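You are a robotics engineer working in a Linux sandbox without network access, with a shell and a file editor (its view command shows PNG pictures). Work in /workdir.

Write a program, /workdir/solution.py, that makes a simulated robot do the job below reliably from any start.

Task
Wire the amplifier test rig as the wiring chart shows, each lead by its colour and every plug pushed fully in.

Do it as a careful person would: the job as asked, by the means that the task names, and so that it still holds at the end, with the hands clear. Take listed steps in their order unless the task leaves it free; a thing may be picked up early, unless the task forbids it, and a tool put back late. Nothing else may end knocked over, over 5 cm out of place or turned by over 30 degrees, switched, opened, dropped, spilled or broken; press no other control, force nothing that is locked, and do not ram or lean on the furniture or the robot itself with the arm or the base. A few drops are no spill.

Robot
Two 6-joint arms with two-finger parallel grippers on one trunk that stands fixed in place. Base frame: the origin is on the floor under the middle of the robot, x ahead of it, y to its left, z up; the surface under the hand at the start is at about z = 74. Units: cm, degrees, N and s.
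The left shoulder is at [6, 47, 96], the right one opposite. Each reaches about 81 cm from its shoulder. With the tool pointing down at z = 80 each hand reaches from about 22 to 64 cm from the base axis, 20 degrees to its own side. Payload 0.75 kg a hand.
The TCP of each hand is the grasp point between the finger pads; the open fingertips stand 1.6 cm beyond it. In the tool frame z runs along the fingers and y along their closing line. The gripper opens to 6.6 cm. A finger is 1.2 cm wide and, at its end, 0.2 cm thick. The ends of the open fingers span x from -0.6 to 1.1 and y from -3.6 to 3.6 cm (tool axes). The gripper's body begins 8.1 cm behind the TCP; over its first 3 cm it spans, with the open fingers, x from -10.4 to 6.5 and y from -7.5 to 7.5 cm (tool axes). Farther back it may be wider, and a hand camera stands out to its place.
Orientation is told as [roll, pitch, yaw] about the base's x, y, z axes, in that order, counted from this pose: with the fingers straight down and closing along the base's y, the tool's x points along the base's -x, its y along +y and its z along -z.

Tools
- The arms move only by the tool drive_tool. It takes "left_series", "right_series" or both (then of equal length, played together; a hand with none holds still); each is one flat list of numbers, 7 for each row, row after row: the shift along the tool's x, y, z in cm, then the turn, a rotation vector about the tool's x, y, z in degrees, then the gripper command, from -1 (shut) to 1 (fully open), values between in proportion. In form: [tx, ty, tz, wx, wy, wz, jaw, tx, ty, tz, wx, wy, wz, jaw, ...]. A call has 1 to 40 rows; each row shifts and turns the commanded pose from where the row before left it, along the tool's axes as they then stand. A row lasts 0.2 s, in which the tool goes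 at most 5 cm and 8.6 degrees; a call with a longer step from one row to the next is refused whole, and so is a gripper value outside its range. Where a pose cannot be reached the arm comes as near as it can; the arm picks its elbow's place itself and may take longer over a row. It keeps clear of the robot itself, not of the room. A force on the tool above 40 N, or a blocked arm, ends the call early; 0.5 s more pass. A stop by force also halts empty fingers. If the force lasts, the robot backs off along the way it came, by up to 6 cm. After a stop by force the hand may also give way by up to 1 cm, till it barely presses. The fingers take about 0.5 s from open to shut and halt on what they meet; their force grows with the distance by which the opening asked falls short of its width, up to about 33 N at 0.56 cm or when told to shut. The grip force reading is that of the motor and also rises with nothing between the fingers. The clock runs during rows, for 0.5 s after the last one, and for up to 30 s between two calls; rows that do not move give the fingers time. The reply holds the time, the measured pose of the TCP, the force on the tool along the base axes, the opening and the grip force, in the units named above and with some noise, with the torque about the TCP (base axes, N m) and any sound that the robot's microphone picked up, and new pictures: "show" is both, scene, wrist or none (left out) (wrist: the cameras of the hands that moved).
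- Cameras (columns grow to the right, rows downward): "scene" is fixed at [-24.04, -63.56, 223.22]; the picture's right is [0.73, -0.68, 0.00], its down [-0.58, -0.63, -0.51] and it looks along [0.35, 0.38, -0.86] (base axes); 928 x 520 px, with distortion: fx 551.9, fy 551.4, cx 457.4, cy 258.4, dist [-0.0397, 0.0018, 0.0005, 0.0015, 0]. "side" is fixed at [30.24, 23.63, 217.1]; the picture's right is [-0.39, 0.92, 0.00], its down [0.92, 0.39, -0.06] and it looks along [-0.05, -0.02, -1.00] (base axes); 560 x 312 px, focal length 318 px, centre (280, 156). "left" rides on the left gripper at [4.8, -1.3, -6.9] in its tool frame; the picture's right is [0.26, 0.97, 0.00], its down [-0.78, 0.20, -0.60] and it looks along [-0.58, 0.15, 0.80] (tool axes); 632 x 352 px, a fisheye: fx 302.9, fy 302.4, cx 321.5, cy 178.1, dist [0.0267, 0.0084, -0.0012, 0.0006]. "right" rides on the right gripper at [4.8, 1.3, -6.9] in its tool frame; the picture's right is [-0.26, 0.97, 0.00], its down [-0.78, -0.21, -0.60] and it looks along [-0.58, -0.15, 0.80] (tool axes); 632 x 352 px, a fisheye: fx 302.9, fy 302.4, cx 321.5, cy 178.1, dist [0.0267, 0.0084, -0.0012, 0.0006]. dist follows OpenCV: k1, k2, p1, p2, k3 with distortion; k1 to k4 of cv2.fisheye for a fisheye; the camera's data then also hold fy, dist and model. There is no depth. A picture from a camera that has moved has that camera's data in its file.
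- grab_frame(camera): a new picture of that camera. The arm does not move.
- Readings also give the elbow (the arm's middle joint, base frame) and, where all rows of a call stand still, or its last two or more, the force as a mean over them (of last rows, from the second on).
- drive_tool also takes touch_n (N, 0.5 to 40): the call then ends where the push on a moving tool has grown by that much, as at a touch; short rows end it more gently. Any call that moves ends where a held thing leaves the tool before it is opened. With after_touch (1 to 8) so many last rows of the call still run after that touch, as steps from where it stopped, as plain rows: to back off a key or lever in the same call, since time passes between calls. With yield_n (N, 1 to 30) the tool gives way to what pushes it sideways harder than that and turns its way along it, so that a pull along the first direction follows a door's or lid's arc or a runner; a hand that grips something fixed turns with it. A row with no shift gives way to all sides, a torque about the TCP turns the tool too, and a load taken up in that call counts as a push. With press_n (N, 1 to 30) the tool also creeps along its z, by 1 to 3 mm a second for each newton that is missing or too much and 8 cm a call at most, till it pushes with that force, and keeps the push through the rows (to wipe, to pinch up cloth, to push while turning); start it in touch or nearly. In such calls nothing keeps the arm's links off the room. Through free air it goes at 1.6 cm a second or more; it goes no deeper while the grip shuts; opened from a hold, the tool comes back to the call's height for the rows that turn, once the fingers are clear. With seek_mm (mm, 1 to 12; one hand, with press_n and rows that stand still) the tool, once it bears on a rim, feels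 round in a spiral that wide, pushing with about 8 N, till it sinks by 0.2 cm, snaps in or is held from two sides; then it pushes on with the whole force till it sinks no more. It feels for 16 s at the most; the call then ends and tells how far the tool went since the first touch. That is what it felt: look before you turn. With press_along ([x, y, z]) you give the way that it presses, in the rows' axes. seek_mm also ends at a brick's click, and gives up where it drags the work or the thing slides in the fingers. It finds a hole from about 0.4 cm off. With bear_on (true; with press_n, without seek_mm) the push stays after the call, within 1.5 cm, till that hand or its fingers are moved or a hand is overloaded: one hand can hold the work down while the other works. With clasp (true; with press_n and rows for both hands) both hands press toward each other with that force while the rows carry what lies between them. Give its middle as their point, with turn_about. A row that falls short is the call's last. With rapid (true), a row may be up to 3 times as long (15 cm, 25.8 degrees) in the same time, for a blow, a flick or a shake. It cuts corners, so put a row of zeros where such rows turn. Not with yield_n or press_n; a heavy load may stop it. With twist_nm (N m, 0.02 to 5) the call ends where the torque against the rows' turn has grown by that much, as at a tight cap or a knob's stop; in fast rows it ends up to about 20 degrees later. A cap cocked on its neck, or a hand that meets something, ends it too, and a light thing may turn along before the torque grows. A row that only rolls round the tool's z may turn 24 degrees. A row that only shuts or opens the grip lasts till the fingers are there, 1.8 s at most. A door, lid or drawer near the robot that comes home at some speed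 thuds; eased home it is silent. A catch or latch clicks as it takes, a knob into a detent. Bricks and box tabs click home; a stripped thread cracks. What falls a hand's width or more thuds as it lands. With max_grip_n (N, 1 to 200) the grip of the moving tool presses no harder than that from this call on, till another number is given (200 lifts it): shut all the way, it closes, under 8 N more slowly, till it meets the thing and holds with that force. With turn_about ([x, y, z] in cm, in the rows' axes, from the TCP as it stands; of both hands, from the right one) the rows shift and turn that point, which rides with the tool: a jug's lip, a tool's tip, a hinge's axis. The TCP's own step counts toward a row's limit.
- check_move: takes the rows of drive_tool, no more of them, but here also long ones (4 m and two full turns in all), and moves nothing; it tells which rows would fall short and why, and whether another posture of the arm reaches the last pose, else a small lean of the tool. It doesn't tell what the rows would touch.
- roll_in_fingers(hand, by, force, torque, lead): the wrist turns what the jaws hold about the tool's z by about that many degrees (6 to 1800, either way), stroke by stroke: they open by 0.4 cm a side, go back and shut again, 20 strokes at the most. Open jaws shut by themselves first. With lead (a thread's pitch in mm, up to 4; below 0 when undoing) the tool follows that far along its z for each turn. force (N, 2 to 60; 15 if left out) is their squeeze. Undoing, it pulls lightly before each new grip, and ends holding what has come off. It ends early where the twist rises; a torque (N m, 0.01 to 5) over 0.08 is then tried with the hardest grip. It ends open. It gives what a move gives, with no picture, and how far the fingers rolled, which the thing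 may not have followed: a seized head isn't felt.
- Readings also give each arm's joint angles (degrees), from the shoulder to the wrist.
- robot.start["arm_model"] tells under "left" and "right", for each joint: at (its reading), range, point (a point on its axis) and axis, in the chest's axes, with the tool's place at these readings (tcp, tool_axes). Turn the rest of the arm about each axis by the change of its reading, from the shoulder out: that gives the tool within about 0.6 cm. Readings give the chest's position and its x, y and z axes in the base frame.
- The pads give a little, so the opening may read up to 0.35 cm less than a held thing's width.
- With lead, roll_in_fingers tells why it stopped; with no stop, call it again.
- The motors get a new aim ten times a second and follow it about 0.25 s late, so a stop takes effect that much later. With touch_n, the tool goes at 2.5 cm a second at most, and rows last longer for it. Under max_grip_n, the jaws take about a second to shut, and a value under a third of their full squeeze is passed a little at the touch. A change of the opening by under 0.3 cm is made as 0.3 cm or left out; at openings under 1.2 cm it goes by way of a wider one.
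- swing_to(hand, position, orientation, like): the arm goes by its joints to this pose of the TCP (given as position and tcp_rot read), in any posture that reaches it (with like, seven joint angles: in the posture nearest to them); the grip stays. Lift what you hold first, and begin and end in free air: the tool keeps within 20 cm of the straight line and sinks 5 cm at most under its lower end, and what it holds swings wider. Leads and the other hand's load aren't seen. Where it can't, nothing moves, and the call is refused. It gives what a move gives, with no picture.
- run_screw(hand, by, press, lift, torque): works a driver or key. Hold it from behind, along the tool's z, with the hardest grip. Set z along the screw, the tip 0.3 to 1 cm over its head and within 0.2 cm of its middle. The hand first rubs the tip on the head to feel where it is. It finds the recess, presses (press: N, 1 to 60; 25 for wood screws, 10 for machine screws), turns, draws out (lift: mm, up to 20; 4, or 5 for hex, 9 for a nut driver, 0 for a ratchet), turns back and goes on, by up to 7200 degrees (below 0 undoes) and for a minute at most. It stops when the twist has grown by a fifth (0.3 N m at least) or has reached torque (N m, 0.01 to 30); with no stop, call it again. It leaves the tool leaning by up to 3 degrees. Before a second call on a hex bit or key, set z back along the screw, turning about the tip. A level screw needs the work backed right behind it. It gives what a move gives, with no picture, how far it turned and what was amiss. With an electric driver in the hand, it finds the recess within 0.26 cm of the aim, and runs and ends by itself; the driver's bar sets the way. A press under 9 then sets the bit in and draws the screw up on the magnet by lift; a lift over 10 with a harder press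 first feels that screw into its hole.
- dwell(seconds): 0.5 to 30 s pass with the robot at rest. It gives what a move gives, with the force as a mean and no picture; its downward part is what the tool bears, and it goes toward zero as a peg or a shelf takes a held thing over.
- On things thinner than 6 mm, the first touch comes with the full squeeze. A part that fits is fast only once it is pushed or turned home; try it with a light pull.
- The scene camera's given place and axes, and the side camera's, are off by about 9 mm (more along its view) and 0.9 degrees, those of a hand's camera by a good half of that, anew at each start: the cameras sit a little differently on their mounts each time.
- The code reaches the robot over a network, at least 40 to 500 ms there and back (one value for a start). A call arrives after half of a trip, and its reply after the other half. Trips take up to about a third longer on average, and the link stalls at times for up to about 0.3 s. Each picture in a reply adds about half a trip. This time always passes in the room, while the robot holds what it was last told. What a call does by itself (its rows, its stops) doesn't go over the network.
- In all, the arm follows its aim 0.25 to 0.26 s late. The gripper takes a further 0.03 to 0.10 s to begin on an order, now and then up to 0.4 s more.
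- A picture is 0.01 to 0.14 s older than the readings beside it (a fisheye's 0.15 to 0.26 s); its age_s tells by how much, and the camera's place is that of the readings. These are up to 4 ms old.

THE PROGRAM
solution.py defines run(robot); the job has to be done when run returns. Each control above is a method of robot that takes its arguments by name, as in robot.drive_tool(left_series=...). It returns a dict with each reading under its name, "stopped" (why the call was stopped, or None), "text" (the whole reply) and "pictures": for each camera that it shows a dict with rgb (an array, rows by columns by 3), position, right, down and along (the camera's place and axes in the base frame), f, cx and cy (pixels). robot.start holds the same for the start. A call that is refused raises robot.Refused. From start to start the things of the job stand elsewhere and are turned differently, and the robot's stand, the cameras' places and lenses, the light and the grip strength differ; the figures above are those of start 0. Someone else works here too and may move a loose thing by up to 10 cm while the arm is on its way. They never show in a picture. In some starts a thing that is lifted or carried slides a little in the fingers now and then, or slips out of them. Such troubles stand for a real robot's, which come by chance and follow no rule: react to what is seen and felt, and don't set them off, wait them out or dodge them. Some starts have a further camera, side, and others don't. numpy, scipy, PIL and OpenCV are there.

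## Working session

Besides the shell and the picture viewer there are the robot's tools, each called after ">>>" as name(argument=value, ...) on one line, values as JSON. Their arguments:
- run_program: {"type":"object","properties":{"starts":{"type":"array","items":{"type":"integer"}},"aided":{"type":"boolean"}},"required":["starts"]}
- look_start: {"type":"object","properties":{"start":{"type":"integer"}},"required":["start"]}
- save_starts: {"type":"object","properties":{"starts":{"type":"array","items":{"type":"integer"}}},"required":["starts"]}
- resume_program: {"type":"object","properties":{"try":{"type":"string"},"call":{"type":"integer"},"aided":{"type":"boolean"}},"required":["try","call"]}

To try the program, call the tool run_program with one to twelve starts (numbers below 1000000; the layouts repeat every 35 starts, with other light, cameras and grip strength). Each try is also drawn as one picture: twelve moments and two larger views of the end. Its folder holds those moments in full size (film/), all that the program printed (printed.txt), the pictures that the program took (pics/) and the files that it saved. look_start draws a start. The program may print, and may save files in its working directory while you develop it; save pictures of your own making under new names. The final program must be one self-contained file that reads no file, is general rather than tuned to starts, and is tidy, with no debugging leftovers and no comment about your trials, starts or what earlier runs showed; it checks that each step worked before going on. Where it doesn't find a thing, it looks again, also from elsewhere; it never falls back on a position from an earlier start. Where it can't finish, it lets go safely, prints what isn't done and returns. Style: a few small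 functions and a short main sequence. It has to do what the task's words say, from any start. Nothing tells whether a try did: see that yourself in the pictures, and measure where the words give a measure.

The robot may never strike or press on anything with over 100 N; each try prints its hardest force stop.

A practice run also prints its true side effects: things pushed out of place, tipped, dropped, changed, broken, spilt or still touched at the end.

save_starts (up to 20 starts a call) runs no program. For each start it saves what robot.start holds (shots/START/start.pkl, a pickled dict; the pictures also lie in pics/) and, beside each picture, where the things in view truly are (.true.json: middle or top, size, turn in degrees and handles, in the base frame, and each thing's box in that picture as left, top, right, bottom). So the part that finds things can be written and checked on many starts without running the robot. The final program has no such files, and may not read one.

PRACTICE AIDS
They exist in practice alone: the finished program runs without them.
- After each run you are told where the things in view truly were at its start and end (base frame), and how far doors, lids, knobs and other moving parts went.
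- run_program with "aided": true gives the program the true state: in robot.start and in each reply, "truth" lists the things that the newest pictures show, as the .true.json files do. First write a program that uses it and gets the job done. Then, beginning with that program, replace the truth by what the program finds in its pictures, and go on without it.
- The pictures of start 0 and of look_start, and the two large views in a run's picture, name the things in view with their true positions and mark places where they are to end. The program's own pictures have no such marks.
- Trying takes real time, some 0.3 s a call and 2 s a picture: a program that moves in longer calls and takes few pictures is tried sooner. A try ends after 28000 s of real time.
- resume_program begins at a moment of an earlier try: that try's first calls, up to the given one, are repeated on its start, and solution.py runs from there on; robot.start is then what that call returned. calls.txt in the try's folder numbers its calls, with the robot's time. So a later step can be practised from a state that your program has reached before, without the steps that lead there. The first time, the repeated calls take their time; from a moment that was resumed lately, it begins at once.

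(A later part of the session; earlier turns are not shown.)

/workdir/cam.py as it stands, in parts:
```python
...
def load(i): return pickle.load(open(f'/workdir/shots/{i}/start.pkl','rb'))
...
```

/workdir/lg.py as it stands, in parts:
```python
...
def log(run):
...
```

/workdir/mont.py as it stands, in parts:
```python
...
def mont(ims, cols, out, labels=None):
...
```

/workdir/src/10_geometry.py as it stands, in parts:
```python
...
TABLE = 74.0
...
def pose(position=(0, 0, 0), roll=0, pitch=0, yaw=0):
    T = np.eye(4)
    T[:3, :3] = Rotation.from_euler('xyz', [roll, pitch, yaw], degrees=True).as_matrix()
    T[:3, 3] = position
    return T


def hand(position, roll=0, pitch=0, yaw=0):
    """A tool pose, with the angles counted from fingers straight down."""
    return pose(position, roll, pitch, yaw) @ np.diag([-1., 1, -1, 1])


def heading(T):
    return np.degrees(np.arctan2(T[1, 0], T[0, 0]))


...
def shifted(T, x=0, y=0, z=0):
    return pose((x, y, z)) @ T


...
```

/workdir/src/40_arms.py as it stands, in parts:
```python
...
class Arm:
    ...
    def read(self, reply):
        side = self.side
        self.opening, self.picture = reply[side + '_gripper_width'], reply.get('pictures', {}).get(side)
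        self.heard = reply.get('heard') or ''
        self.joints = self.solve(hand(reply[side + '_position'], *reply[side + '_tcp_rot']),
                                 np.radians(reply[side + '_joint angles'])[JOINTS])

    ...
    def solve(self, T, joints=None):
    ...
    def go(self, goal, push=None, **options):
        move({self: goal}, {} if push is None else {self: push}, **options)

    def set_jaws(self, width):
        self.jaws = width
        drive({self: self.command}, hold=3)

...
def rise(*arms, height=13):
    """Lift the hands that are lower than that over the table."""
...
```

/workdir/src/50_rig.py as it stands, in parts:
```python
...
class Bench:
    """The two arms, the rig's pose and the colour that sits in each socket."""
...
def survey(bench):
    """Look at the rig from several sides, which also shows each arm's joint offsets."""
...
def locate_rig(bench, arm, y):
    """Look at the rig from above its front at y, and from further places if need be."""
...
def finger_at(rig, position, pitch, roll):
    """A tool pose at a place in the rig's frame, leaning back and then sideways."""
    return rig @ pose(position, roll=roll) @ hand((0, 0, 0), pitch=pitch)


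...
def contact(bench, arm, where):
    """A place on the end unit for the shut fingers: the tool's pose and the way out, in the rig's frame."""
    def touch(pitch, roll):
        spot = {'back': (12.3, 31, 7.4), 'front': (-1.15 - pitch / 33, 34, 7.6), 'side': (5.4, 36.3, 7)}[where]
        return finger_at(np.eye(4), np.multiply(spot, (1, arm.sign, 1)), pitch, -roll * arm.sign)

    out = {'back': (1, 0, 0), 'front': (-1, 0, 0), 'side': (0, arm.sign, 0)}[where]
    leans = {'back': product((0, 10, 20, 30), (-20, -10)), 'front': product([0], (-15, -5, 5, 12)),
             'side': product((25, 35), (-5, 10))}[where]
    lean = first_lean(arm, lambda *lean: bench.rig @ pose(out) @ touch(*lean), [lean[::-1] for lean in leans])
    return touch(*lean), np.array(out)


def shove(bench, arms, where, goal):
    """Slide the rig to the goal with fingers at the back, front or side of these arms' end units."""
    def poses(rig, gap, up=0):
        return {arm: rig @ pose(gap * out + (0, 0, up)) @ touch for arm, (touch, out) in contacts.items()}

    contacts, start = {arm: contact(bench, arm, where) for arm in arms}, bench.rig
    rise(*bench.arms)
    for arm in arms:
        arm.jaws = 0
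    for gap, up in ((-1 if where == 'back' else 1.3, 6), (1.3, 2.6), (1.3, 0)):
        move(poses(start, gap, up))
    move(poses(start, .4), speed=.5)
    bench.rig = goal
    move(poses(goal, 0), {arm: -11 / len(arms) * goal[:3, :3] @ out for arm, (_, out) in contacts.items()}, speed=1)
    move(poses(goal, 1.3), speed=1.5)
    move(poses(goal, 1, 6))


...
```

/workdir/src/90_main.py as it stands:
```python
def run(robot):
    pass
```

```bash
cd /workdir; cat src_old3/60_leads.py; cat src_old3/90_main.py
```

```text
# ---------------------------------------------------------------- taking plugs and setting them in

RIM, HALF_IN, HOME = -4.6, -3.45, -2.75
SEARCH = [(27, 58, 97), (38, 58, 97), (19, 58, 97), (27, 38, 95), (33, 72, 95), (22, 70, 92), (43, 46, 93),
          (30, 20, 95), (20, 44, 91)]


def loose(bench, view, plugs):
    """Those of the plugs that lie beside the rig and are not a plugged one seen against the table."""
    eye, kept = view.camera[:3, 3], []
    for plug in plugs:
        middle = placed(plug.pose, (1.35, 0, 0))
        x, y, _ = placed(inv(bench.rig), middle)
        above = placed(inv(bench.rig), middle + (eye - middle) * (SOCKET_Z - RADIUS) / (eye[2] - middle[2]))
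        if not (x > -1 and abs(y) < 38) and all(np.hypot(above[0] + 2, above[1] - SOCKETS[socket]) > 2
                                                 for socket, colour in bench.plugged.items() if colour == plug.colour):
            kept.append(plug)
    return kept


def search(bench, arm, colours):
    """Loose plugs of these colours, seen from one place after another."""
    for spot in SEARCH:
        arm.jaws = 6.6
        goal = shifted(mirrored(arm, spot, pitch=15), y=bench.home[1, 3])
        move({arm: shifted(arm.tool, z=max(0, TABLE + 11 - arm.tool[2, 3]))})
        move({arm: goal}, look=True)
        view = arm.view()
        yield from loose(bench, view, find_plugs(view, colours, goal[:3, 3] + (6, 0, 0), 22))[:2]


def gripping(pitch):
    """The tool's pose in a plug's frame, with the pads on its body and their ends on the table."""
    tip = placed(hand((0, 0, 0), pitch=pitch), (.78, 0, 1.6))
    return hand((.8 - tip[0], 0, -tip[2] - RADIUS), pitch=pitch)


def over(arm, plug, pitch, up=0):
    """The tool's pose for gripping a lying plug, turned a little where the wrist's range ends."""
    turn = wrapped(heading(plug) - arm.bearing(plug))
    return plug @ pose((1.3, 0, up), yaw=np.clip(turn, -163, 163) - turn) @ pose((-1.3, 0, 0)) @ gripping(pitch)


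def look_closely(bench, arm, plug, pitch):
    """The plug's pose from right above it, or None if it is not there."""
    arm.jaws, where = 4.2, plug.pose
    move({arm: over(arm, where, pitch, 6) @ pose((0, 0, -5))})
    for _ in range(3):
        move({arm: over(arm, where, pitch) @ pose((0, 0, -5))}, look=True)
        view = arm.view()
        found = loose(bench, view, find_plugs(view, [plug.colour], placed(where, (1.35, 0, 0)), 6))
        if not found:
            return None
        last, where = where, min((p.pose for p in found), key=lambda T: norm(difference(T, where)))
        note('close', plug.colour, where[:3, 3], heading(where), 'moved', difference(where, last) * DEG, truth(where))
        if norm(difference(where, last) * (1, 1, 1, 0, 0, 5)) < 1.5:
            return where


def take(arm, plug, pitch):
    """Grip the plug and lift it; gives the tool's pose in the plug's frame, or None."""
    arm.jaws = 2.4
    for up in (2.2, 1.3, .7):
        move({arm: over(arm, plug, pitch, up)}, speed=2 if up > 2 else .5)
    move({arm: over(arm, plug, pitch)}, push=(0, 0, -3), speed=.5)
    set_jaws(arm, 0)
    tool, tip = arm.tool, placed(arm.tool, (.78, 0, 1.6))
    held = pose((*placed(tool, (.3, 0, 1.2))[:2], min(tip[2], TABLE + .1) + RADIUS), yaw=heading(tool @ pose(yaw=90)) - 90)
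    held = held @ pose((placed(inv(held), plug[:3, 3])[0], 0, 0))
    note('take', arm.opening, 'tip z', tip[2], 'held-plug', difference(held, plug) * DEG, truth(held))
    if not holds(arm):
        set_jaws(arm, 2.4)
    move({arm: shifted(tool, z=3)}, speed=1.5)
    note('lifted', arm.opening, truth(arm.tool @ inv(tool) @ held))
    return inv(held) @ tool if holds(arm) else None


def holds(arm):
    return arm.jaws == 0 and .8 < arm.opening < 1.2


def at_socket(rig, socket, x, y=0, z=0, roll=0):
    """A plug's pose before its socket, with its rear shoulder at x."""
    return rig @ pose((x, SOCKETS[socket] + y, SOCKET_Z + z), roll=roll)


def carry(bench, arm, grip, socket, roll):
    """Bring the held plug round the front of the rig to where its socket is in view."""
    x, y, _ = placed(inv(bench.rig), arm.tool[:3, 3])
    turn = wrapped(arm.coordinates(arm.tool)[5])
    for goal, look in ((shifted(arm.tool, z=4), False),
                       (bench.rig @ hand((min(x, -8), y - 4 * arm.sign, 10), yaw=turn / 2), False),
                       (bench.rig @ hand((-8, SOCKETS[socket] + 4 * arm.sign, 11.5), pitch=-5), False),
                       (at_socket(bench.rig, socket, -8, 0, 5, roll) @ grip, True)):
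        if not (move({arm: goal}, speed=3, look=look) and holds(arm)):
            return False
    return True


def set_in(bench, arm, grip, socket, roll):
    """Slide the held plug's pin into the socket until it stays; on the rim, try a little aside."""
    rig = sight_rig(bench, arm)
    for y, z in ((0, 0), (0, .45), (0, -.45), (.4, 0), (-.4, 0)):
        if rig is None:
            return False
        for gap in (3.5, 2.2, 1.2, .6):
            move({arm: at_socket(rig, socket, RIM - gap, y, z, roll) @ grip})
        note('before', truth(arm.tool @ inv(grip)), 'rel', placed(inv(rig), (arm.tool @ inv(grip))[:3, 3]) - (0, SOCKETS[socket], SOCKET_Z))
        move({arm: at_socket(rig, socket, HALF_IN, y, z, roll) @ grip}, push=(9, 0, 0), speed=.5, look=True)
        if not holds(arm):
            return False
        rig = sight_rig(bench, arm)
        depth = None if rig is None else (inv(rig) @ arm.tool @ inv(grip))[0, 3]
        note('depth', socket, depth, truth(arm.tool @ inv(grip)))
        if depth is not None and depth > HALF_IN - .35:
            return True
    return False


def let_go(arm):
    """Ease off, open a little and draw the fingers back along themselves."""
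    move({arm: arm.tool}, push=(0, 0, 0))
    tool = arm.tool
    set_jaws(arm, 2.1)
    move({arm: tool @ pose((0, 0, -3.5))}, speed=1.5)


def put_down(bench, arm, grip):
    """Lay the held plug on the free table in front of the rig's end."""
    spot = bench.rig @ pose((-13, placed(inv(bench.rig), arm.tool[:3, 3])[1] + 5 * arm.sign, RADIUS))
    move({arm: shifted(arm.tool, x=-3)})
    for up in (5, 1.2, .2):
        move({arm: shifted(spot, z=up) @ grip})
    let_go(arm)


def plug_in(bench, arm, colours):
    """Take one loose plug of these colours and set it into its lead's nearest free socket."""
    for plug in search(bench, arm, colours):
        socket = next(s for s in CHART[plug.colour] if s not in bench.plugged)
        lean = least_lean(arm, lambda pitch, roll: [over(arm, plug.pose, pitch)] + [
            at_socket(bench.rig, socket, x, roll=roll) @ gripping(pitch) for x in (HOME, RIM - 4)], (-15, -5, 3))
        note('=====', plug.colour, socket, lean, plug.pose[:3, 3], heading(plug.pose), truth(plug.pose))
        if lean is None:
            continue
        pitch, roll = lean
        brace(bench, arm.other, socket)
        where = look_closely(bench, arm, plug, pitch)
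        grip = None if where is None else take(arm, where, pitch)
        if grip is None:
            continue
        if carry(bench, arm, grip, socket, roll) and set_in(bench, arm, grip, socket, roll):
            let_go(arm)
            bench.plugged[socket] = plug.colour
            arm.jaws = 6.6
            move({arm: finger_at(bench.rig, (-6, SOCKETS[socket] + arm.sign * abs(roll) / 8, 11), max(pitch, -15), roll)}, look=True)
            sight_rig(bench, arm)
            note('after', truth(at_socket(bench.rig, socket, HALF_IN)))
        elif holds(arm):
            put_down(bench, arm, grip)
        return
    raise Unfinished(f'no loose {" or ".join(colours)} plug was found')


def plug_all(bench, arm):
    """Set in both plugs of each lead on this arm's side, one lead after the other."""
    for _ in range(16):
        missing = {colour: sum(s not in bench.plugged for s in sockets) for colour, sockets in CHART.items()
                   if SOCKETS[sockets[0]] * arm.sign > 0}
        colours = [c for c in missing if missing[c] == 1] or [c for c in missing if missing[c]]
        if not colours:
            return park(arm)
        plug_in(bench, arm, colours)
    raise Unfinished(f'the {" and ".join(colours)} plugs would not go in')


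def run(robot):
    bench = Bench(robot)
    try:
        survey(bench)
        draw_near(bench, 36)
        park(*bench.arms)
        for arm in bench.arms:
            plug_all(bench, arm)
    except Unfinished as trouble:
        print('Not done:', trouble)
```

```bash
cd /workdir; cat build.py dev.py exp.py lg.py e5.py; ls runs
```

```text
"""build.py [final | FOLDER CALL]"""
import sys,glob,re,os
src=''.join(open(f).read() for f in sorted(glob.glob('/workdir/src/*.py')))
if sys.argv[1:]==['final']:
    src=''.join(l for l in src.splitlines(True) if not l.lstrip().startswith('note('))
else:
    rp=('/workdir/runs/'+sys.argv[1],int(sys.argv[2])) if len(sys.argv)>2 else (None,0)
    if os.environ.get('EXP'): src+='\n\n'+open('/workdir/exp.py').read()
    src+=open('/workdir/dev.py').read()+f'REPLAY = {rp}\n'
open('/workdir/solution.py','w').write(src); compile(src,'solution.py','exec'); print(len(src.splitlines()),'lines')


# ======================= development harness
import pickle, os, traceback, time as _time
DEG = np.array([1, 1, 1, 57.3, 57.3, 57.3])
np.set_printoptions(precision=2, suppress=True, linewidth=250)
class Rec:
    def __init__(s, robot, replay=None, upto=0, out='.'):
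        s.r = robot; s.n = 0; s.old = []; s.f = open(out + '/log.pkl', 'wb'); s.notes = open(out + '/notes.txt', 'w'); s.times = open(out + '/times.txt', 'w'); s.Refused = getattr(robot, 'Refused', ValueError)
        if replay:
            with open(replay + '/log.pkl', 'rb') as f:
                try:
                    while len(s.old) <= upto: s.old.append(pickle.load(f))
                except EOFError: pass
        s.start = s.last = s.old[0][2] if s.old else robot.start; s.truth = []; s.dump('start', {}, s.start)
    def dump(s, name, kw, res): pickle.dump((name, kw, res), s.f); s.f.flush()
    def __getattr__(s, name):
        def call(**kw):
            s.n += 1
            if s.n < len(s.old):
                res = s.old[s.n][2]; s.old[s.n - 1] = None
                o = s.old[s.n][1]
                if any(k not in o or np.shape(o[k]) != np.shape(kw[k]) or (np.ndim(kw[k]) and np.abs(np.subtract(o[k], kw[k])).max() > .05) for k in kw): note('REPLAY DIFFERS')
            elif s.r is None: raise SystemExit
            else:
                t0 = _time.time(); res = getattr(s.r, name)(**kw)
                print(s.n, round(_time.time() - t0, 1), round(res.get('time', 0) - s.last.get('time', 0), 1), len(res.get('pictures', {})), file=s.times, flush=True)
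            s.dump(name, kw, res); s.last = res if 'left_position' in res else s.last
            if res.get('pictures'): s.truth = res.get('truth', [])
            if res.get('stopped'): note('STOPPED', res['stopped'][:150])
            ex = [l for l in res.get('text', '').split('\n') if l and not l.startswith(('left_', 'right_', 'chest', 'time', 'stopped', 'left joints', 'right joints', 'every row', 'stops so far', 'left hand would', 'right hand would'))]
            if ex: note('TEXT', ' | '.join(ex)[:200])
            return res
        return call
def note(*a):
    f = lambda v: f'{v:.2f}' if isinstance(v, (float, np.floating)) else str(v)
    print(REC.n, f"t{REC.last.get('time', 0):.0f}", *map(f, a), file=REC.notes, flush=True)
def truth(T):
    c = placed(T, (1.75, 0, 0)); ts = [t for t in REC.last.get('truth', []) if 'plug' in t['name']]
    if not ts: return ''
    t = min(ts, key=lambda t: norm(t['centre'] - c))
    return f"TRUE d{placed(inv(T), t['centre']) - (1.75, 0, 0)} yaw{wrapped(t['yaw'] + 90 - heading(T)):.0f} tilt{t['tilt']}"
def things(what=''):
    r = REC.grab_frame(camera='scene'); T = r.get('truth', [])
    return 'THINGS ' + ' '.join(f"{t['name'].split()[0][0]}{tuple(np.round(t['centre']).astype(int).tolist())}".replace(' ', '') for t in T if what in t['name'])
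def force(arm): return np.array(REC.last.get(arm.side + '_mean force', REC.last[arm.side + '_ft_force']))
_run = run
def run(robot, out='.'):
    global REC
    REC = Rec(robot, *REPLAY, out=out); t0 = _time.time()
    try: _run(REC)
    except SystemExit: pass
    except Exception: print(traceback.format_exc()[-900:])
    print('calls', REC.n, 'sim', REC.last.get('time'), 'real', round(_time.time() - t0))
def run(robot):
    bench = Bench(robot); L, R = bench.arms
    survey(bench)
    def looks():
        L.jaws = 6.6
        rise(L, height=15)
        L.go(bench.rig @ hand((7, 39, 14), pitch=-5), look=True)
    def at(x, y, z): return bench.rig @ hand((x, y, z), pitch=-15)
    looks()
    L.jaws = 3.5
    L.go(at(13, 42.5, 10))
    L.go(at(13, 42.5, 2.2), speed=1.5)
    L.go(at(13, 42.5, 1.8), push=(0, 0, -3), speed=.5)
    L.set_jaws(0)
    note('pinch', L.opening)
    L.go(at(15, 46.5, 2.6), speed=.7, look=True)
    L.set_jaws(3)
    L.go(at(15, 46.5, 10), speed=2)
    looks()
    locate_rig(bench, L, 24)
    note(bench.rig[:3, 3] - bench.home[:3, 3], heading(bench.rig))
    shove(bench, bench.arms, 'back', shifted(bench.rig, x=-8))
    locate_rig(bench, L, 24)
    bench.rig = bench.home
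    looks()
import pickle, glob, numpy as np, cv2
def log(run):
    d=glob.glob(f'/workdir/runs/{run:03d}_*')[0] if isinstance(run,int) else run
    out=[]
    with open(d+'/log.pkl','rb') as f:
        while True:
            try: out.append(pickle.load(f))
            except EOFError: break
    return out
from lg import *; from mont import *
import sys
L=log('runs/'+sys.argv[1]); ks=[i for i,l in enumerate(L) if 'left' in l[2].get('pictures',{}) and i>7]; print(ks)
ims=[];lab=[]
for k in [ks[i] for i in eval(sys.argv[2])]:
    p=L[k][2]['pictures']['left']['rgb'][::-1,::-1,::-1][20:330,130:500]
    ims.append(np.clip((p/255.)**.7*255,0,255).astype(np.uint8)); lab.append(str(k))
mont(ims,4,'v/a.png',lab)
003_start0
004_start0
005_start0
006_start0
007_start0
008_start0
009_start0
010_start0
011_start0
012_start0
013_start0
014_start0
015_start0
016_start0
017_start0
018_start0
019_start1
019_start10
019_start14
019_start19
019_start23
019_start33
019_start34
019_start7
020_start0
021_start0
022_start0
023_start7
024_start0
024_start13
024_start20
024_start28
024_start33
024_start34
024_start7
024_start9
025_start0
025_start33
025_start34
025_start7
026_start33
026_start34
026_start7
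027_start7
028_start7
```

View /workdir/start0/pics/000_scene.png

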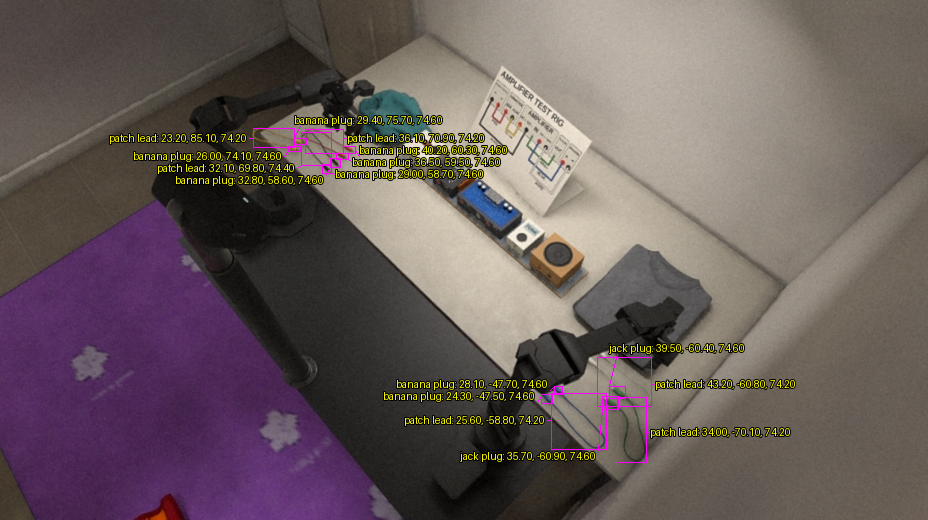

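```bash
cd /workdir; cat mont.py z1.py; ls runs/028_start7 runs/028_start7/film runs/027_start7 runs/026_start7; cat runs/028_start7/notes.txt | tail -40 | cut -c1-200; python e5.py 028_start7 "range(-8,0)" 2>&1 | tail -3
```

```text
import cv2, numpy as np, sys
def mont(ims, cols, out, labels=None):
    h=max(i.shape[0] for i in ims); w=max(i.shape[1] for i in ims)
    rows=(len(ims)+cols-1)//cols
    M=np.zeros((rows*h,cols*w,3),np.uint8)
    for k,i in enumerate(ims):
        if i.ndim==2: i=cv2.cvtColor(i,cv2.COLOR_GRAY2BGR)
        r,c=divmod(k,cols); M[r*h:r*h+i.shape[0],c*w:c*w+i.shape[1]]=i
        if labels: cv2.putText(M,str(labels[k]),(c*w+4,r*h+16),0,0.5,(0,255,255),1)
    cv2.imwrite(out,M)
import sys
from lg import *; from mont import *
run=sys.argv[1]; ks=eval(sys.argv[2]); L=log('runs/'+run); ims=[];lab=[]
side=sys.argv[3] if len(sys.argv)>3 else 'left'
x0,x1,y0,y1=eval(sys.argv[4]) if len(sys.argv)>4 else (230,390,60,200)
for k in ks:
    p=L[k][2]['pictures'][side]['rgb'][::-1,::-1,::-1][y0:y1,x0:x1]
    p=np.clip((p/255.)**.7*255,0,255).astype(np.uint8)
    ims.append(cv2.resize(p,None,fx=3,fy=3,interpolation=cv2.INTER_CUBIC)); lab.append(str(k))
mont(ims,3,'v/a.png',lab)
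runs/026_start7:
calls.txt
film
film.png
log.pkl
notes.txt
pics
printed.txt
solution.py
times.txt

runs/027_start7:
calls.txt
film
film.png
log.pkl
notes.txt
pics
printed.txt
solution.py
times.txt

runs/028_start7:
calls.txt
film
film.png
log.pkl
notes.txt
pics
printed.txt
solution.py
times.txt

runs/028_start7/film:
00_0s.png
01_5s.png
02_14s.png
03_22s.png
04_29s.png
05_40s.png
06_52s.png
07_58s.png
08_64s.png
09_69s.png
10_77s.png
11_77s.png
6 t26 rigfit (2.5, 2.5, 1) 277.01 0.42 [ 0.32 -0.11  0.57 -0.3  -0.81  0.18]
6 t26 calib [45.61 -7.99 74.  ] -0.05 [-0.28 -0.3   0.43  2.14  1.01  0.52] [ 1.52  0.09  0.32 -4.24  1.19 -0.71] cost 52.13
6 t26 rigfit (2.5, 2.5, 1) 287.28 0.45 [ 0.33  0.04  0.31  0.43 -0.42 -0.15]
6 t26 calib [45.61 -8.01 74.  ] -0.01 [-0.22 -0.28  0.4   2.14  1.05  0.6 ] [ 1.54  0.04  0.39 -4.37  1.16 -0.67] cost 58.81
7 t29 move l [ 36.8  23.9  87.3  10.  -20.7  -0.1] err [ 0.17 -0.11  0.34 -0.04 -0.71 -0.14] w 6.60 F [-8.  9.  0.] lag [-0.1 -0.6  0.4 -0.1 -0.2  0.1]
7 t29 move r [ 36.9 -40.1  87.2 -10.8 -20.6   0.8] err [ 0.25 -0.08  0.22 -0.7  -0.62  0.52] w 6.60 F [-8. -5.  0.] lag [-0.1 -0.4  0.4 -0.9  0.4  0.3]
7 t29 rigfit (2.5, 2.5, 1) 154.00 0.46 [ 0.11  0.08 -0.11  0.34 -0.63  0.12]
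7 t29 calib [45.6 -8.  74. ] 0.01 [-0.25 -0.31  0.45  2.21  0.99  0.55] [ 1.57  0.05  0.39 -4.37  1.16 -0.66] cost 64.36
7 t29 rigfit (2.5, 2.5, 1) 154.42 0.54 [-0.09  0.02 -0.05 -0.04 -0.06  0.04]
7 t29 calib [45.59 -7.99 74.  ] -0.02 [-0.27 -0.32  0.48  2.21  0.97  0.52] [ 1.61  0.06  0.36 -4.38  1.22 -0.57] cost 65.06
8 t40 move l [ 36.8  23.7  89.    9.9 -20.1  -0.2] err [ 0.   -0.15  0.03  0.03  0.6  -0.08] w 6.60 F [-1.  1. -9.] lag [-0.1  1.3 -0.1  0.3  0.2 -0.6]
9 t42 move l [52.5 30.9 88.2 -0.9 -4.7  0.3] err [-0.13 -0.11  0.24 -0.91  0.33  0.23] w 6.60 F [-15.   6.  -1.] lag [ 0.  -0.7  0.6  0.6 -0.  -0.1]
10 t43 move l [ 58.6  34.6  84.1  -0.2 -14.9  -0.3] err [ 0.03  0.14  0.06 -0.22  0.13 -0.3 ] w 3.50 F [-17.   4.   2.] lag [-0.  -0.4  0.5  1.   0.4 -0.6]
11 t45 move l [ 59.   34.2  77.   -0.4 -16.1  -0.3] err [ 0.36 -0.3   0.77 -0.41 -1.11 -0.37] w 3.50 F [-3.  1.  7.] lag [-0.1 -1.1 -0.4  0.7 -0.1 -0.6]
12 t47 move l [ 58.9  34.3  76.7  -0.4 -15.9   0. ] err [ 0.33 -0.25  0.93 -0.4  -0.91 -0.07] w 3.50 F [-10.   3.  17.] lag [ 0.  -2.5 -0.6  0.9 -0.1 -0.7]
13 t50 pinch 0.34
14 t52 move l [ 60.6  37.7  76.9  -1.2 -14.8   0.2] err [-0.03 -0.81  0.29 -1.15  0.2  -0.06] w 0.31 F [-18.   0.   5.] lag [ 0.7 -0.5  0.2  1.1  0.2 -0.2]
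16 t56 move l [ 60.4  39.2  83.1   0.3 -13.7   0.6] err [-0.19  0.69 -0.87  0.24  1.3   0.67] w 3.01 F [ 7. -2. -6.] lag [ 0.   2.   0.   1.1  0.2 -0.5]
17 t57 move l [ 60.1  39.3  87.8   1.2 -12.5  -0.3] err [-0.26  0.11 -1.16  0.97  1.19 -0.63] w 6.60 F [-3.  0. -8.] lag [-0.2  2.1  0.5  0.7 -0.3  0.1]
18 t58 move l [52.6 30.5 87.8 -0.6 -4.   0.1] err [-0.01 -0.49 -0.24 -0.6   1.03  0.04] w 6.60 F [18. -6. -3.] lag [-0.1  2.  -1.5  0.5  0.7 -0.5]
19 t60 move l [40.2 16.4 91.3  1.1 -4.3 -0. ] err [-0.39  0.41 -0.71  1.11  0.7   0.1 ] w 6.60 F [ 3. -3. -6.] lag [-0.1  1.3  0.8  0.1 -0.3  0. ]
19 t60 rigfit (2.5, 2.5, 0) 227.86 0.36 [ 0.05 -0.01  0.04  0.03 -0.18 -0.01]
19 t60 [ 0.   -0.02 -0.  ] -0.03
20 t62 move l [ 57.   23.2  87.7   0.1 -20.   -0.5] err [ 0.08  0.23  0.31  0.13 -0.03 -0.43] w 0.00 F [-15.   9.   1.] lag [-0.  -0.7  0.5  0.7  0.6 -0.6]
20 t62 move r [ 56.7 -39.2  87.3  -0.5 -19.9   0.1] err [-0.17 -0.14 -0.06 -0.5   0.14 -0.08] w 0.00 F [-14.  -1.  -0.] lag [ 0.3 -0.5  0.9 -1.2 -0.2  0.8]
21 t64 move l [ 59.3  23.2  84.1  -0.1 -20.    0.4] err [ 0.12  0.2   0.13 -0.14 -0.04  0.42] w 0.00 F [-18.   9.   3.] lag [-0.  -0.5  0.5  0.6  0.4 -0.3]
21 t64 move r [ 59.1 -39.2  83.8  -0.2 -19.8   0.2] err [-0.1  -0.17 -0.17 -0.22  0.21  0.14] w 0.00 F [-12.  -0.   2.] lag [ 0.1 -0.3  0.8 -0.6  0.3  0.1]
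22 t65 move l [ 59.2  22.8  81.7  -0.2 -20.4  -0.1] err [-0.02 -0.14  0.26 -0.18 -0.38 -0.18] w 0.00 F [ 6. -2.  4.] lag [-0.1 -0.8  0.   0.4 -0.  -0.3]
22 t65 move r [ 59.1 -39.1  81.3   0.1 -19.7  -0.8] err [-0.12 -0.13 -0.1   0.09  0.25 -0.78] w 0.00 F [ 2. -1.  4.] lag [-0.3 -0.4 -0.1 -1.   0.4  0.5]
23 t66 move l [ 58.2  22.9  80.7   0.3 -19.3  -0.1] err [-0.08 -0.09 -0.71  0.26  0.7  -0.  ] w 0.00 F [ 20. -10.  -5.] lag [-0.2  2.  -0.9  0.7  0.7 -0.4]
23 t66 move r [ 58.4 -39.1  80.8  -0.3 -20.2   0.1] err [ 0.17 -0.1  -0.55 -0.33 -0.19 -0.02] w 0.00 F [20.  2. -5.] lag [-0.2  1.8 -0.5 -1.3 -0.4  0.4]
24 t69 move l [ 50.   23.   81.8  -0.2 -20.4  -0.4] err [ 0.07  0.03  0.36 -0.21 -0.38 -0.42] w 0.00 F [19. -8. -4.] lag [-0.7  1.3 -0.9  0.5  0.1 -0.9]
24 t69 move r [ 49.5 -39.3  81.4  -0.1 -19.4  -0.6] err [-0.38 -0.25  0.01 -0.12  0.62 -0.63] w 0.00 F [17. -0. -4.] lag [-0.5  1.2 -0.4 -1.5 -0.2  1. ]
25 t70 move l [ 51.2  22.9  81.7  -0.6 -19.7   0.4] err [ 0.04 -0.04  0.31 -0.54  0.26  0.2 ] w 0.00 F [-14.   8.   2.] lag [ 0.  -0.7  0.3  0.6  0.  -0.5]
25 t70 move r [ 51.1 -39.2  81.4  -0.2 -19.8  -0.5] err [-0.11 -0.15 -0.05 -0.2   0.22 -0.58] w 0.00 F [-12.  -0.   3.] lag [ 0.2 -0.4  0.7 -2.  -0.2  1.5]
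26 t72 move l [ 50.9  22.9  87.8  -0.7 -19.9   0.2] err [ 0.   -0.12  0.45 -0.63  0.09  0.04] w 0.00 F [ 4. -3. -6.] lag [-0.3  1.6  0.3  0.4  0.  -0.3]
26 t72 move r [ 50.6 -39.   87.4   0.2 -19.5  -0.4] err [-0.23  0.04 -0.03  0.17  0.53 -0.27] w 0.00 F [ 1. -1. -9.] lag [-0.2  1.7  0.7 -1.   0.1  0.5]
27 t74 move l [32.5 16.  92.   0.1 -5.   0.3] err [-0.12 -0.01 -0.01  0.07  0.04  0.34] w 6.57 F [ 10. -12.  -2.] lag [-0.1  1.  -0.2 -0.5 -0.2  0.2]
27 t74 rigfit (2.5, 2.5, 0) 210.23 0.30 [-0.11  0.21 -0.11  0.09 -0.15 -0.95]
28 t76 move l [52.6 30.8 88.1 -1.1 -4.7  0.3] err [ 0.   -0.19  0.05 -1.11  0.33  0.22] w 6.57 F [-16.   6.  -1.] lag [-0.  -0.4  0.5  0.8 -0.3 -0.2]
    for k in [ks[i] for i in eval(sys.argv[2])]:
              ~~^^^
IndexError: list index out of range
```

```bash
cd /workdir; python - <<'E'
from lg import *; from mont import *
L=log('runs/028_start7'); ks=[i for i,l in enumerate(L) if 'left' in l[2].get('pictures',{}) and i>7]; print(ks)
ims=[]
for k in [9,14,18,28]:
    p=L[k][2]['pictures']['left']['rgb'][::-1,::-1,::-1][20:330,130:530]
    ims.append(cv2.resize(np.clip((p/255.)**.7*255,0,255).astype(np.uint8),None,fx=1.6,fy=1.6,interpolation=cv2.INTER_CUBIC))
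mont(ims,2,'v/a.png',[9,14,18,28])
E
cat runs/028_start7/printed.txt | tail -20 | cut -c1-400
```

```text
[9, 14, 18, 19, 27, 28]
calls 28 sim 76.5 real 578
```

View /workdir/v/a.png

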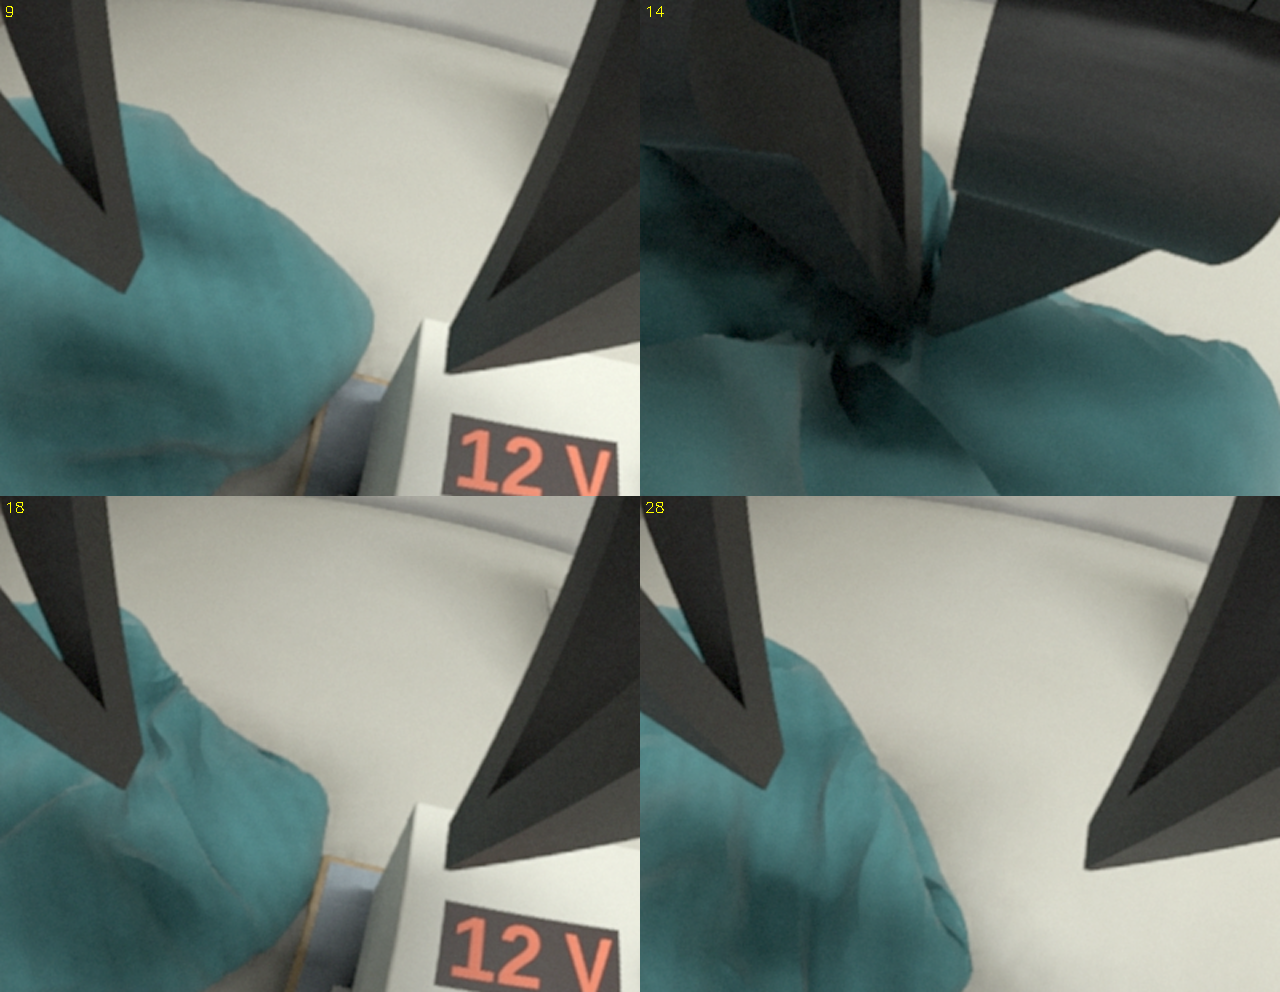

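```bash
cd /workdir; cat > lib.py <<'E'
import glob,pickle,numpy as np
src=''.join(open(f).read() for f in sorted(glob.glob('/workdir/src/*.py')))
exec(src)
def note(*a): pass
DEG = np.array([1, 1, 1, 57.3, 57.3, 57.3])
np.set_printoptions(precision=2, suppress=True, linewidth=250)
class Fake:
    Refused=ValueError
    def __init__(s,n): s.start=pickle.load(open(f'/workdir/shots/{n}/start.pkl','rb'))
E
python - <<'E'
exec(open('lib.py').read())
b=Bench(Fake(7)); L,R=b.arms
for x0,y0 in ((41,0),(46,-9),(46,11),(52,-9),(52,11),(54,12)):
    rig=pose((x0,y0,TABLE))
    out=[]
    for pitch,roll in ((-20,0),(-20,20),(-25,15),(-25,25),(-30,20),(-35,20)):
        out.append([int(np.degrees(a.solve(finger_at(rig,(12,33.5*a.sign,8),pitch,-roll*a.sign))[2])) for a in b.arms])
    print(x0,y0,out)
import json
for n in range(35):
    s=Fake(n).start
    print(n,np.round(s['left_position'],1).tolist(),end='; ')
E
ls shots/0 shots/0/pics; python - <<'E'
import json
for n in range(35):
    T=json.load(open(f'/workdir/shots/{n}/pics/000_scene.true.json'))
    T=T if isinstance(T,list) else T.get('things',T)
    if n==0: print([t['name'] for t in T], T[0])
E
```

```text
41 0 [[101, 101], [106, 106], [109, 109], [110, 110], [113, 113], [117, 117]]
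46 -9 [[77, 93], [86, 94], [88, 98], [92, 98], [94, 103], [98, 107]]
46 11 [[93, 74], [93, 83], [98, 86], [98, 90], [102, 92], [106, 95]]
52 -9 [[55, 74], [66, 75], [70, 81], [73, 80], [77, 86], [81, 90]]
52 11 [[74, 51], [74, 63], [80, 67], [80, 71], [85, 74], [90, 79]]
54 12 [[67, 36], [67, 53], [73, 57], [73, 62], [79, 66], [84, 71]]
0 [30.1, 40.8, 104.6]; 1 [28.3, 21.3, 111.9]; 2 [35.4, 29.4, 104.6]; 3 [30.5, 18.1, 106.8]; 4 [43.7, 39.4, 103.8]; 5 [36.6, 20.3, 101.1]; 6 [45.8, 37.4, 102.4]; 7 [38.1, 17.3, 98.0]; 8 [34.7, 36.6, 102.1]; 9 [31.6, 27.5, 109.0]; 10 [42.2, 37.1, 108.4]; 11 [36.4, 28.5, 105.0]; 12 [43.2, 27.9, 102.1]; 13 [42.8, 32.6, 102.8]; 14 [39.1, 42.4, 107.5]; 15 [40.3, 31.6, 102.5]; 16 [30.4, 18.1, 110.2]; 17 [35.3, 43.4, 100.4]; 18 [34.8, 23.1, 105.4]; 19 [26.6, 11.5, 107.2]; 20 [35.0, 22.9, 103.5]; 21 [35.4, 22.4, 104.0]; 22 [37.8, 34.6, 102.6]; 23 [35.0, 28.8, 100.4]; 24 [31.0, 40.1, 102.9]; 25 [38.2, 37.2, 101.0]; 26 [42.6, 40.2, 103.2]; 27 [43.2, 40.4, 107.5]; 28 [30.3, 18.4, 112.0]; 29 [38.8, 30.0, 102.4]; 30 [35.2, 39.9, 108.7]; 31 [37.2, 19.2, 100.5]; 32 [31.9, 39.8, 103.9]; 33 [32.7, 42.0, 103.0]; 34 [40.4, 41.6, 108.8]; shots/0:
pics
start.pkl

shots/0/pics:
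000_left.json
000_left.png
000_left.true.json
000_right.json
000_right.png
000_right.true.json
000_scene.json
000_scene.png
000_scene.true.json
000_side.json
000_side.png
000_side.true.json
['patch lead', 'banana plug', 'banana plug', 'patch lead', 'banana plug', 'banana plug', 'patch lead', 'banana plug', 'banana plug', 'patch lead', 'jack plug', 'jack plug', 'patch lead', 'banana plug', 'banana plug', 'patch lead'] {'name': 'patch lead', 'centre': [36.1, 70.9, 74.2], 'corners': [[32.9, 77.2, 74.2], [36.0, 62.0, 74.6], [39.7, 62.8, 74.6], [36.1, 78.1, 74.2]], 'top_z': 74.6, 'box': [305, 129, 343, 153]}
```

```bash
cd /workdir; python - <<'E'
import re
s=open('src/50_rig.py').read()
s=s.replace("'back': (12.3, 31, 7.4)","'back': (12, 33.3, 8)")
s=s.replace("'back': product((0, 10, 20, 30), (-20, -10))","'back': product((20, 10), (-25, -15))")
s=s.replace("for arm, (_, out) in contacts.items()}, speed=1)","for arm, (_, out) in contacts.items()}, speed=1.3)")
open('src/50_rig.py','w').write(s)
d=open('dev.py').read()
if 'def layout' not in d:
    d=d.replace("def force(arm)","""def layout():
    P = [pickle.load(open(f'/workdir/shots/{n}/start.pkl', 'rb'))['left_position'] for n in range(35)] if os.path.exists('/workdir/shots') else None
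    return int(np.argmin(norm(np.subtract(P, REC.start['left_position']), axis=1)))
def force(arm)""")
    open('dev.py','w').write(d)
E
cat > exp.py <<'E'
def run(robot):
    bench = Bench(robot); L, R = bench.arms
    n = layout()
    survey(bench)
    def looks():
        L.jaws = 6.6
        rise(L, height=15)
        L.go(bench.home @ hand((7, 39, 14), pitch=-10), look=True)
    def at(x, y, z): return bench.rig @ hand((x, y, z), pitch=-20)
    a, b, jaws = {0: ((12.5, 41.5), (13, 51, 3), 3.5), 7: ((12.5, 41.5), (13, 56, 3), 3.5), 33: ((12.5, 41.5), (17, 49, 3), 3.5),
                  34: ((12.5, 41.5), (12, 46, 11), 3.5), 13: ((11, 41.5), (5, 51, 3), 3.5), 20: ((12, 42.5), (13, 53, 4), 6.6)}[n]
    looks()
    L.jaws = jaws
    L.go(at(*a, 10))
    L.go(at(*a, 2.2), speed=1.5)
    L.go(at(*a, 1.6), push=(0, 0, -3), speed=.5)
    L.set_jaws(0)
    note('pinch', L.opening)
    L.go(at(*b), speed=1.2)
    L.set_jaws(3)
    L.go(at(*b[:2], 12), speed=3)
    looks()
    locate_rig(bench, L, 24)
    note('rig moved', bench.rig[:3, 3] - bench.home[:3, 3], heading(bench.rig))
    shove(bench, bench.arms, 'back', shifted(bench.rig, x=-10))
    locate_rig(bench, L, 24)
    note('rig moved', bench.rig[:3, 3] - bench.home[:3, 3], heading(bench.rig))
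    L.go(bench.home @ hand((0, 39, 18), pitch=-5), look=True)
E
EXP=1 python build.py
```

```text
870 lines
```

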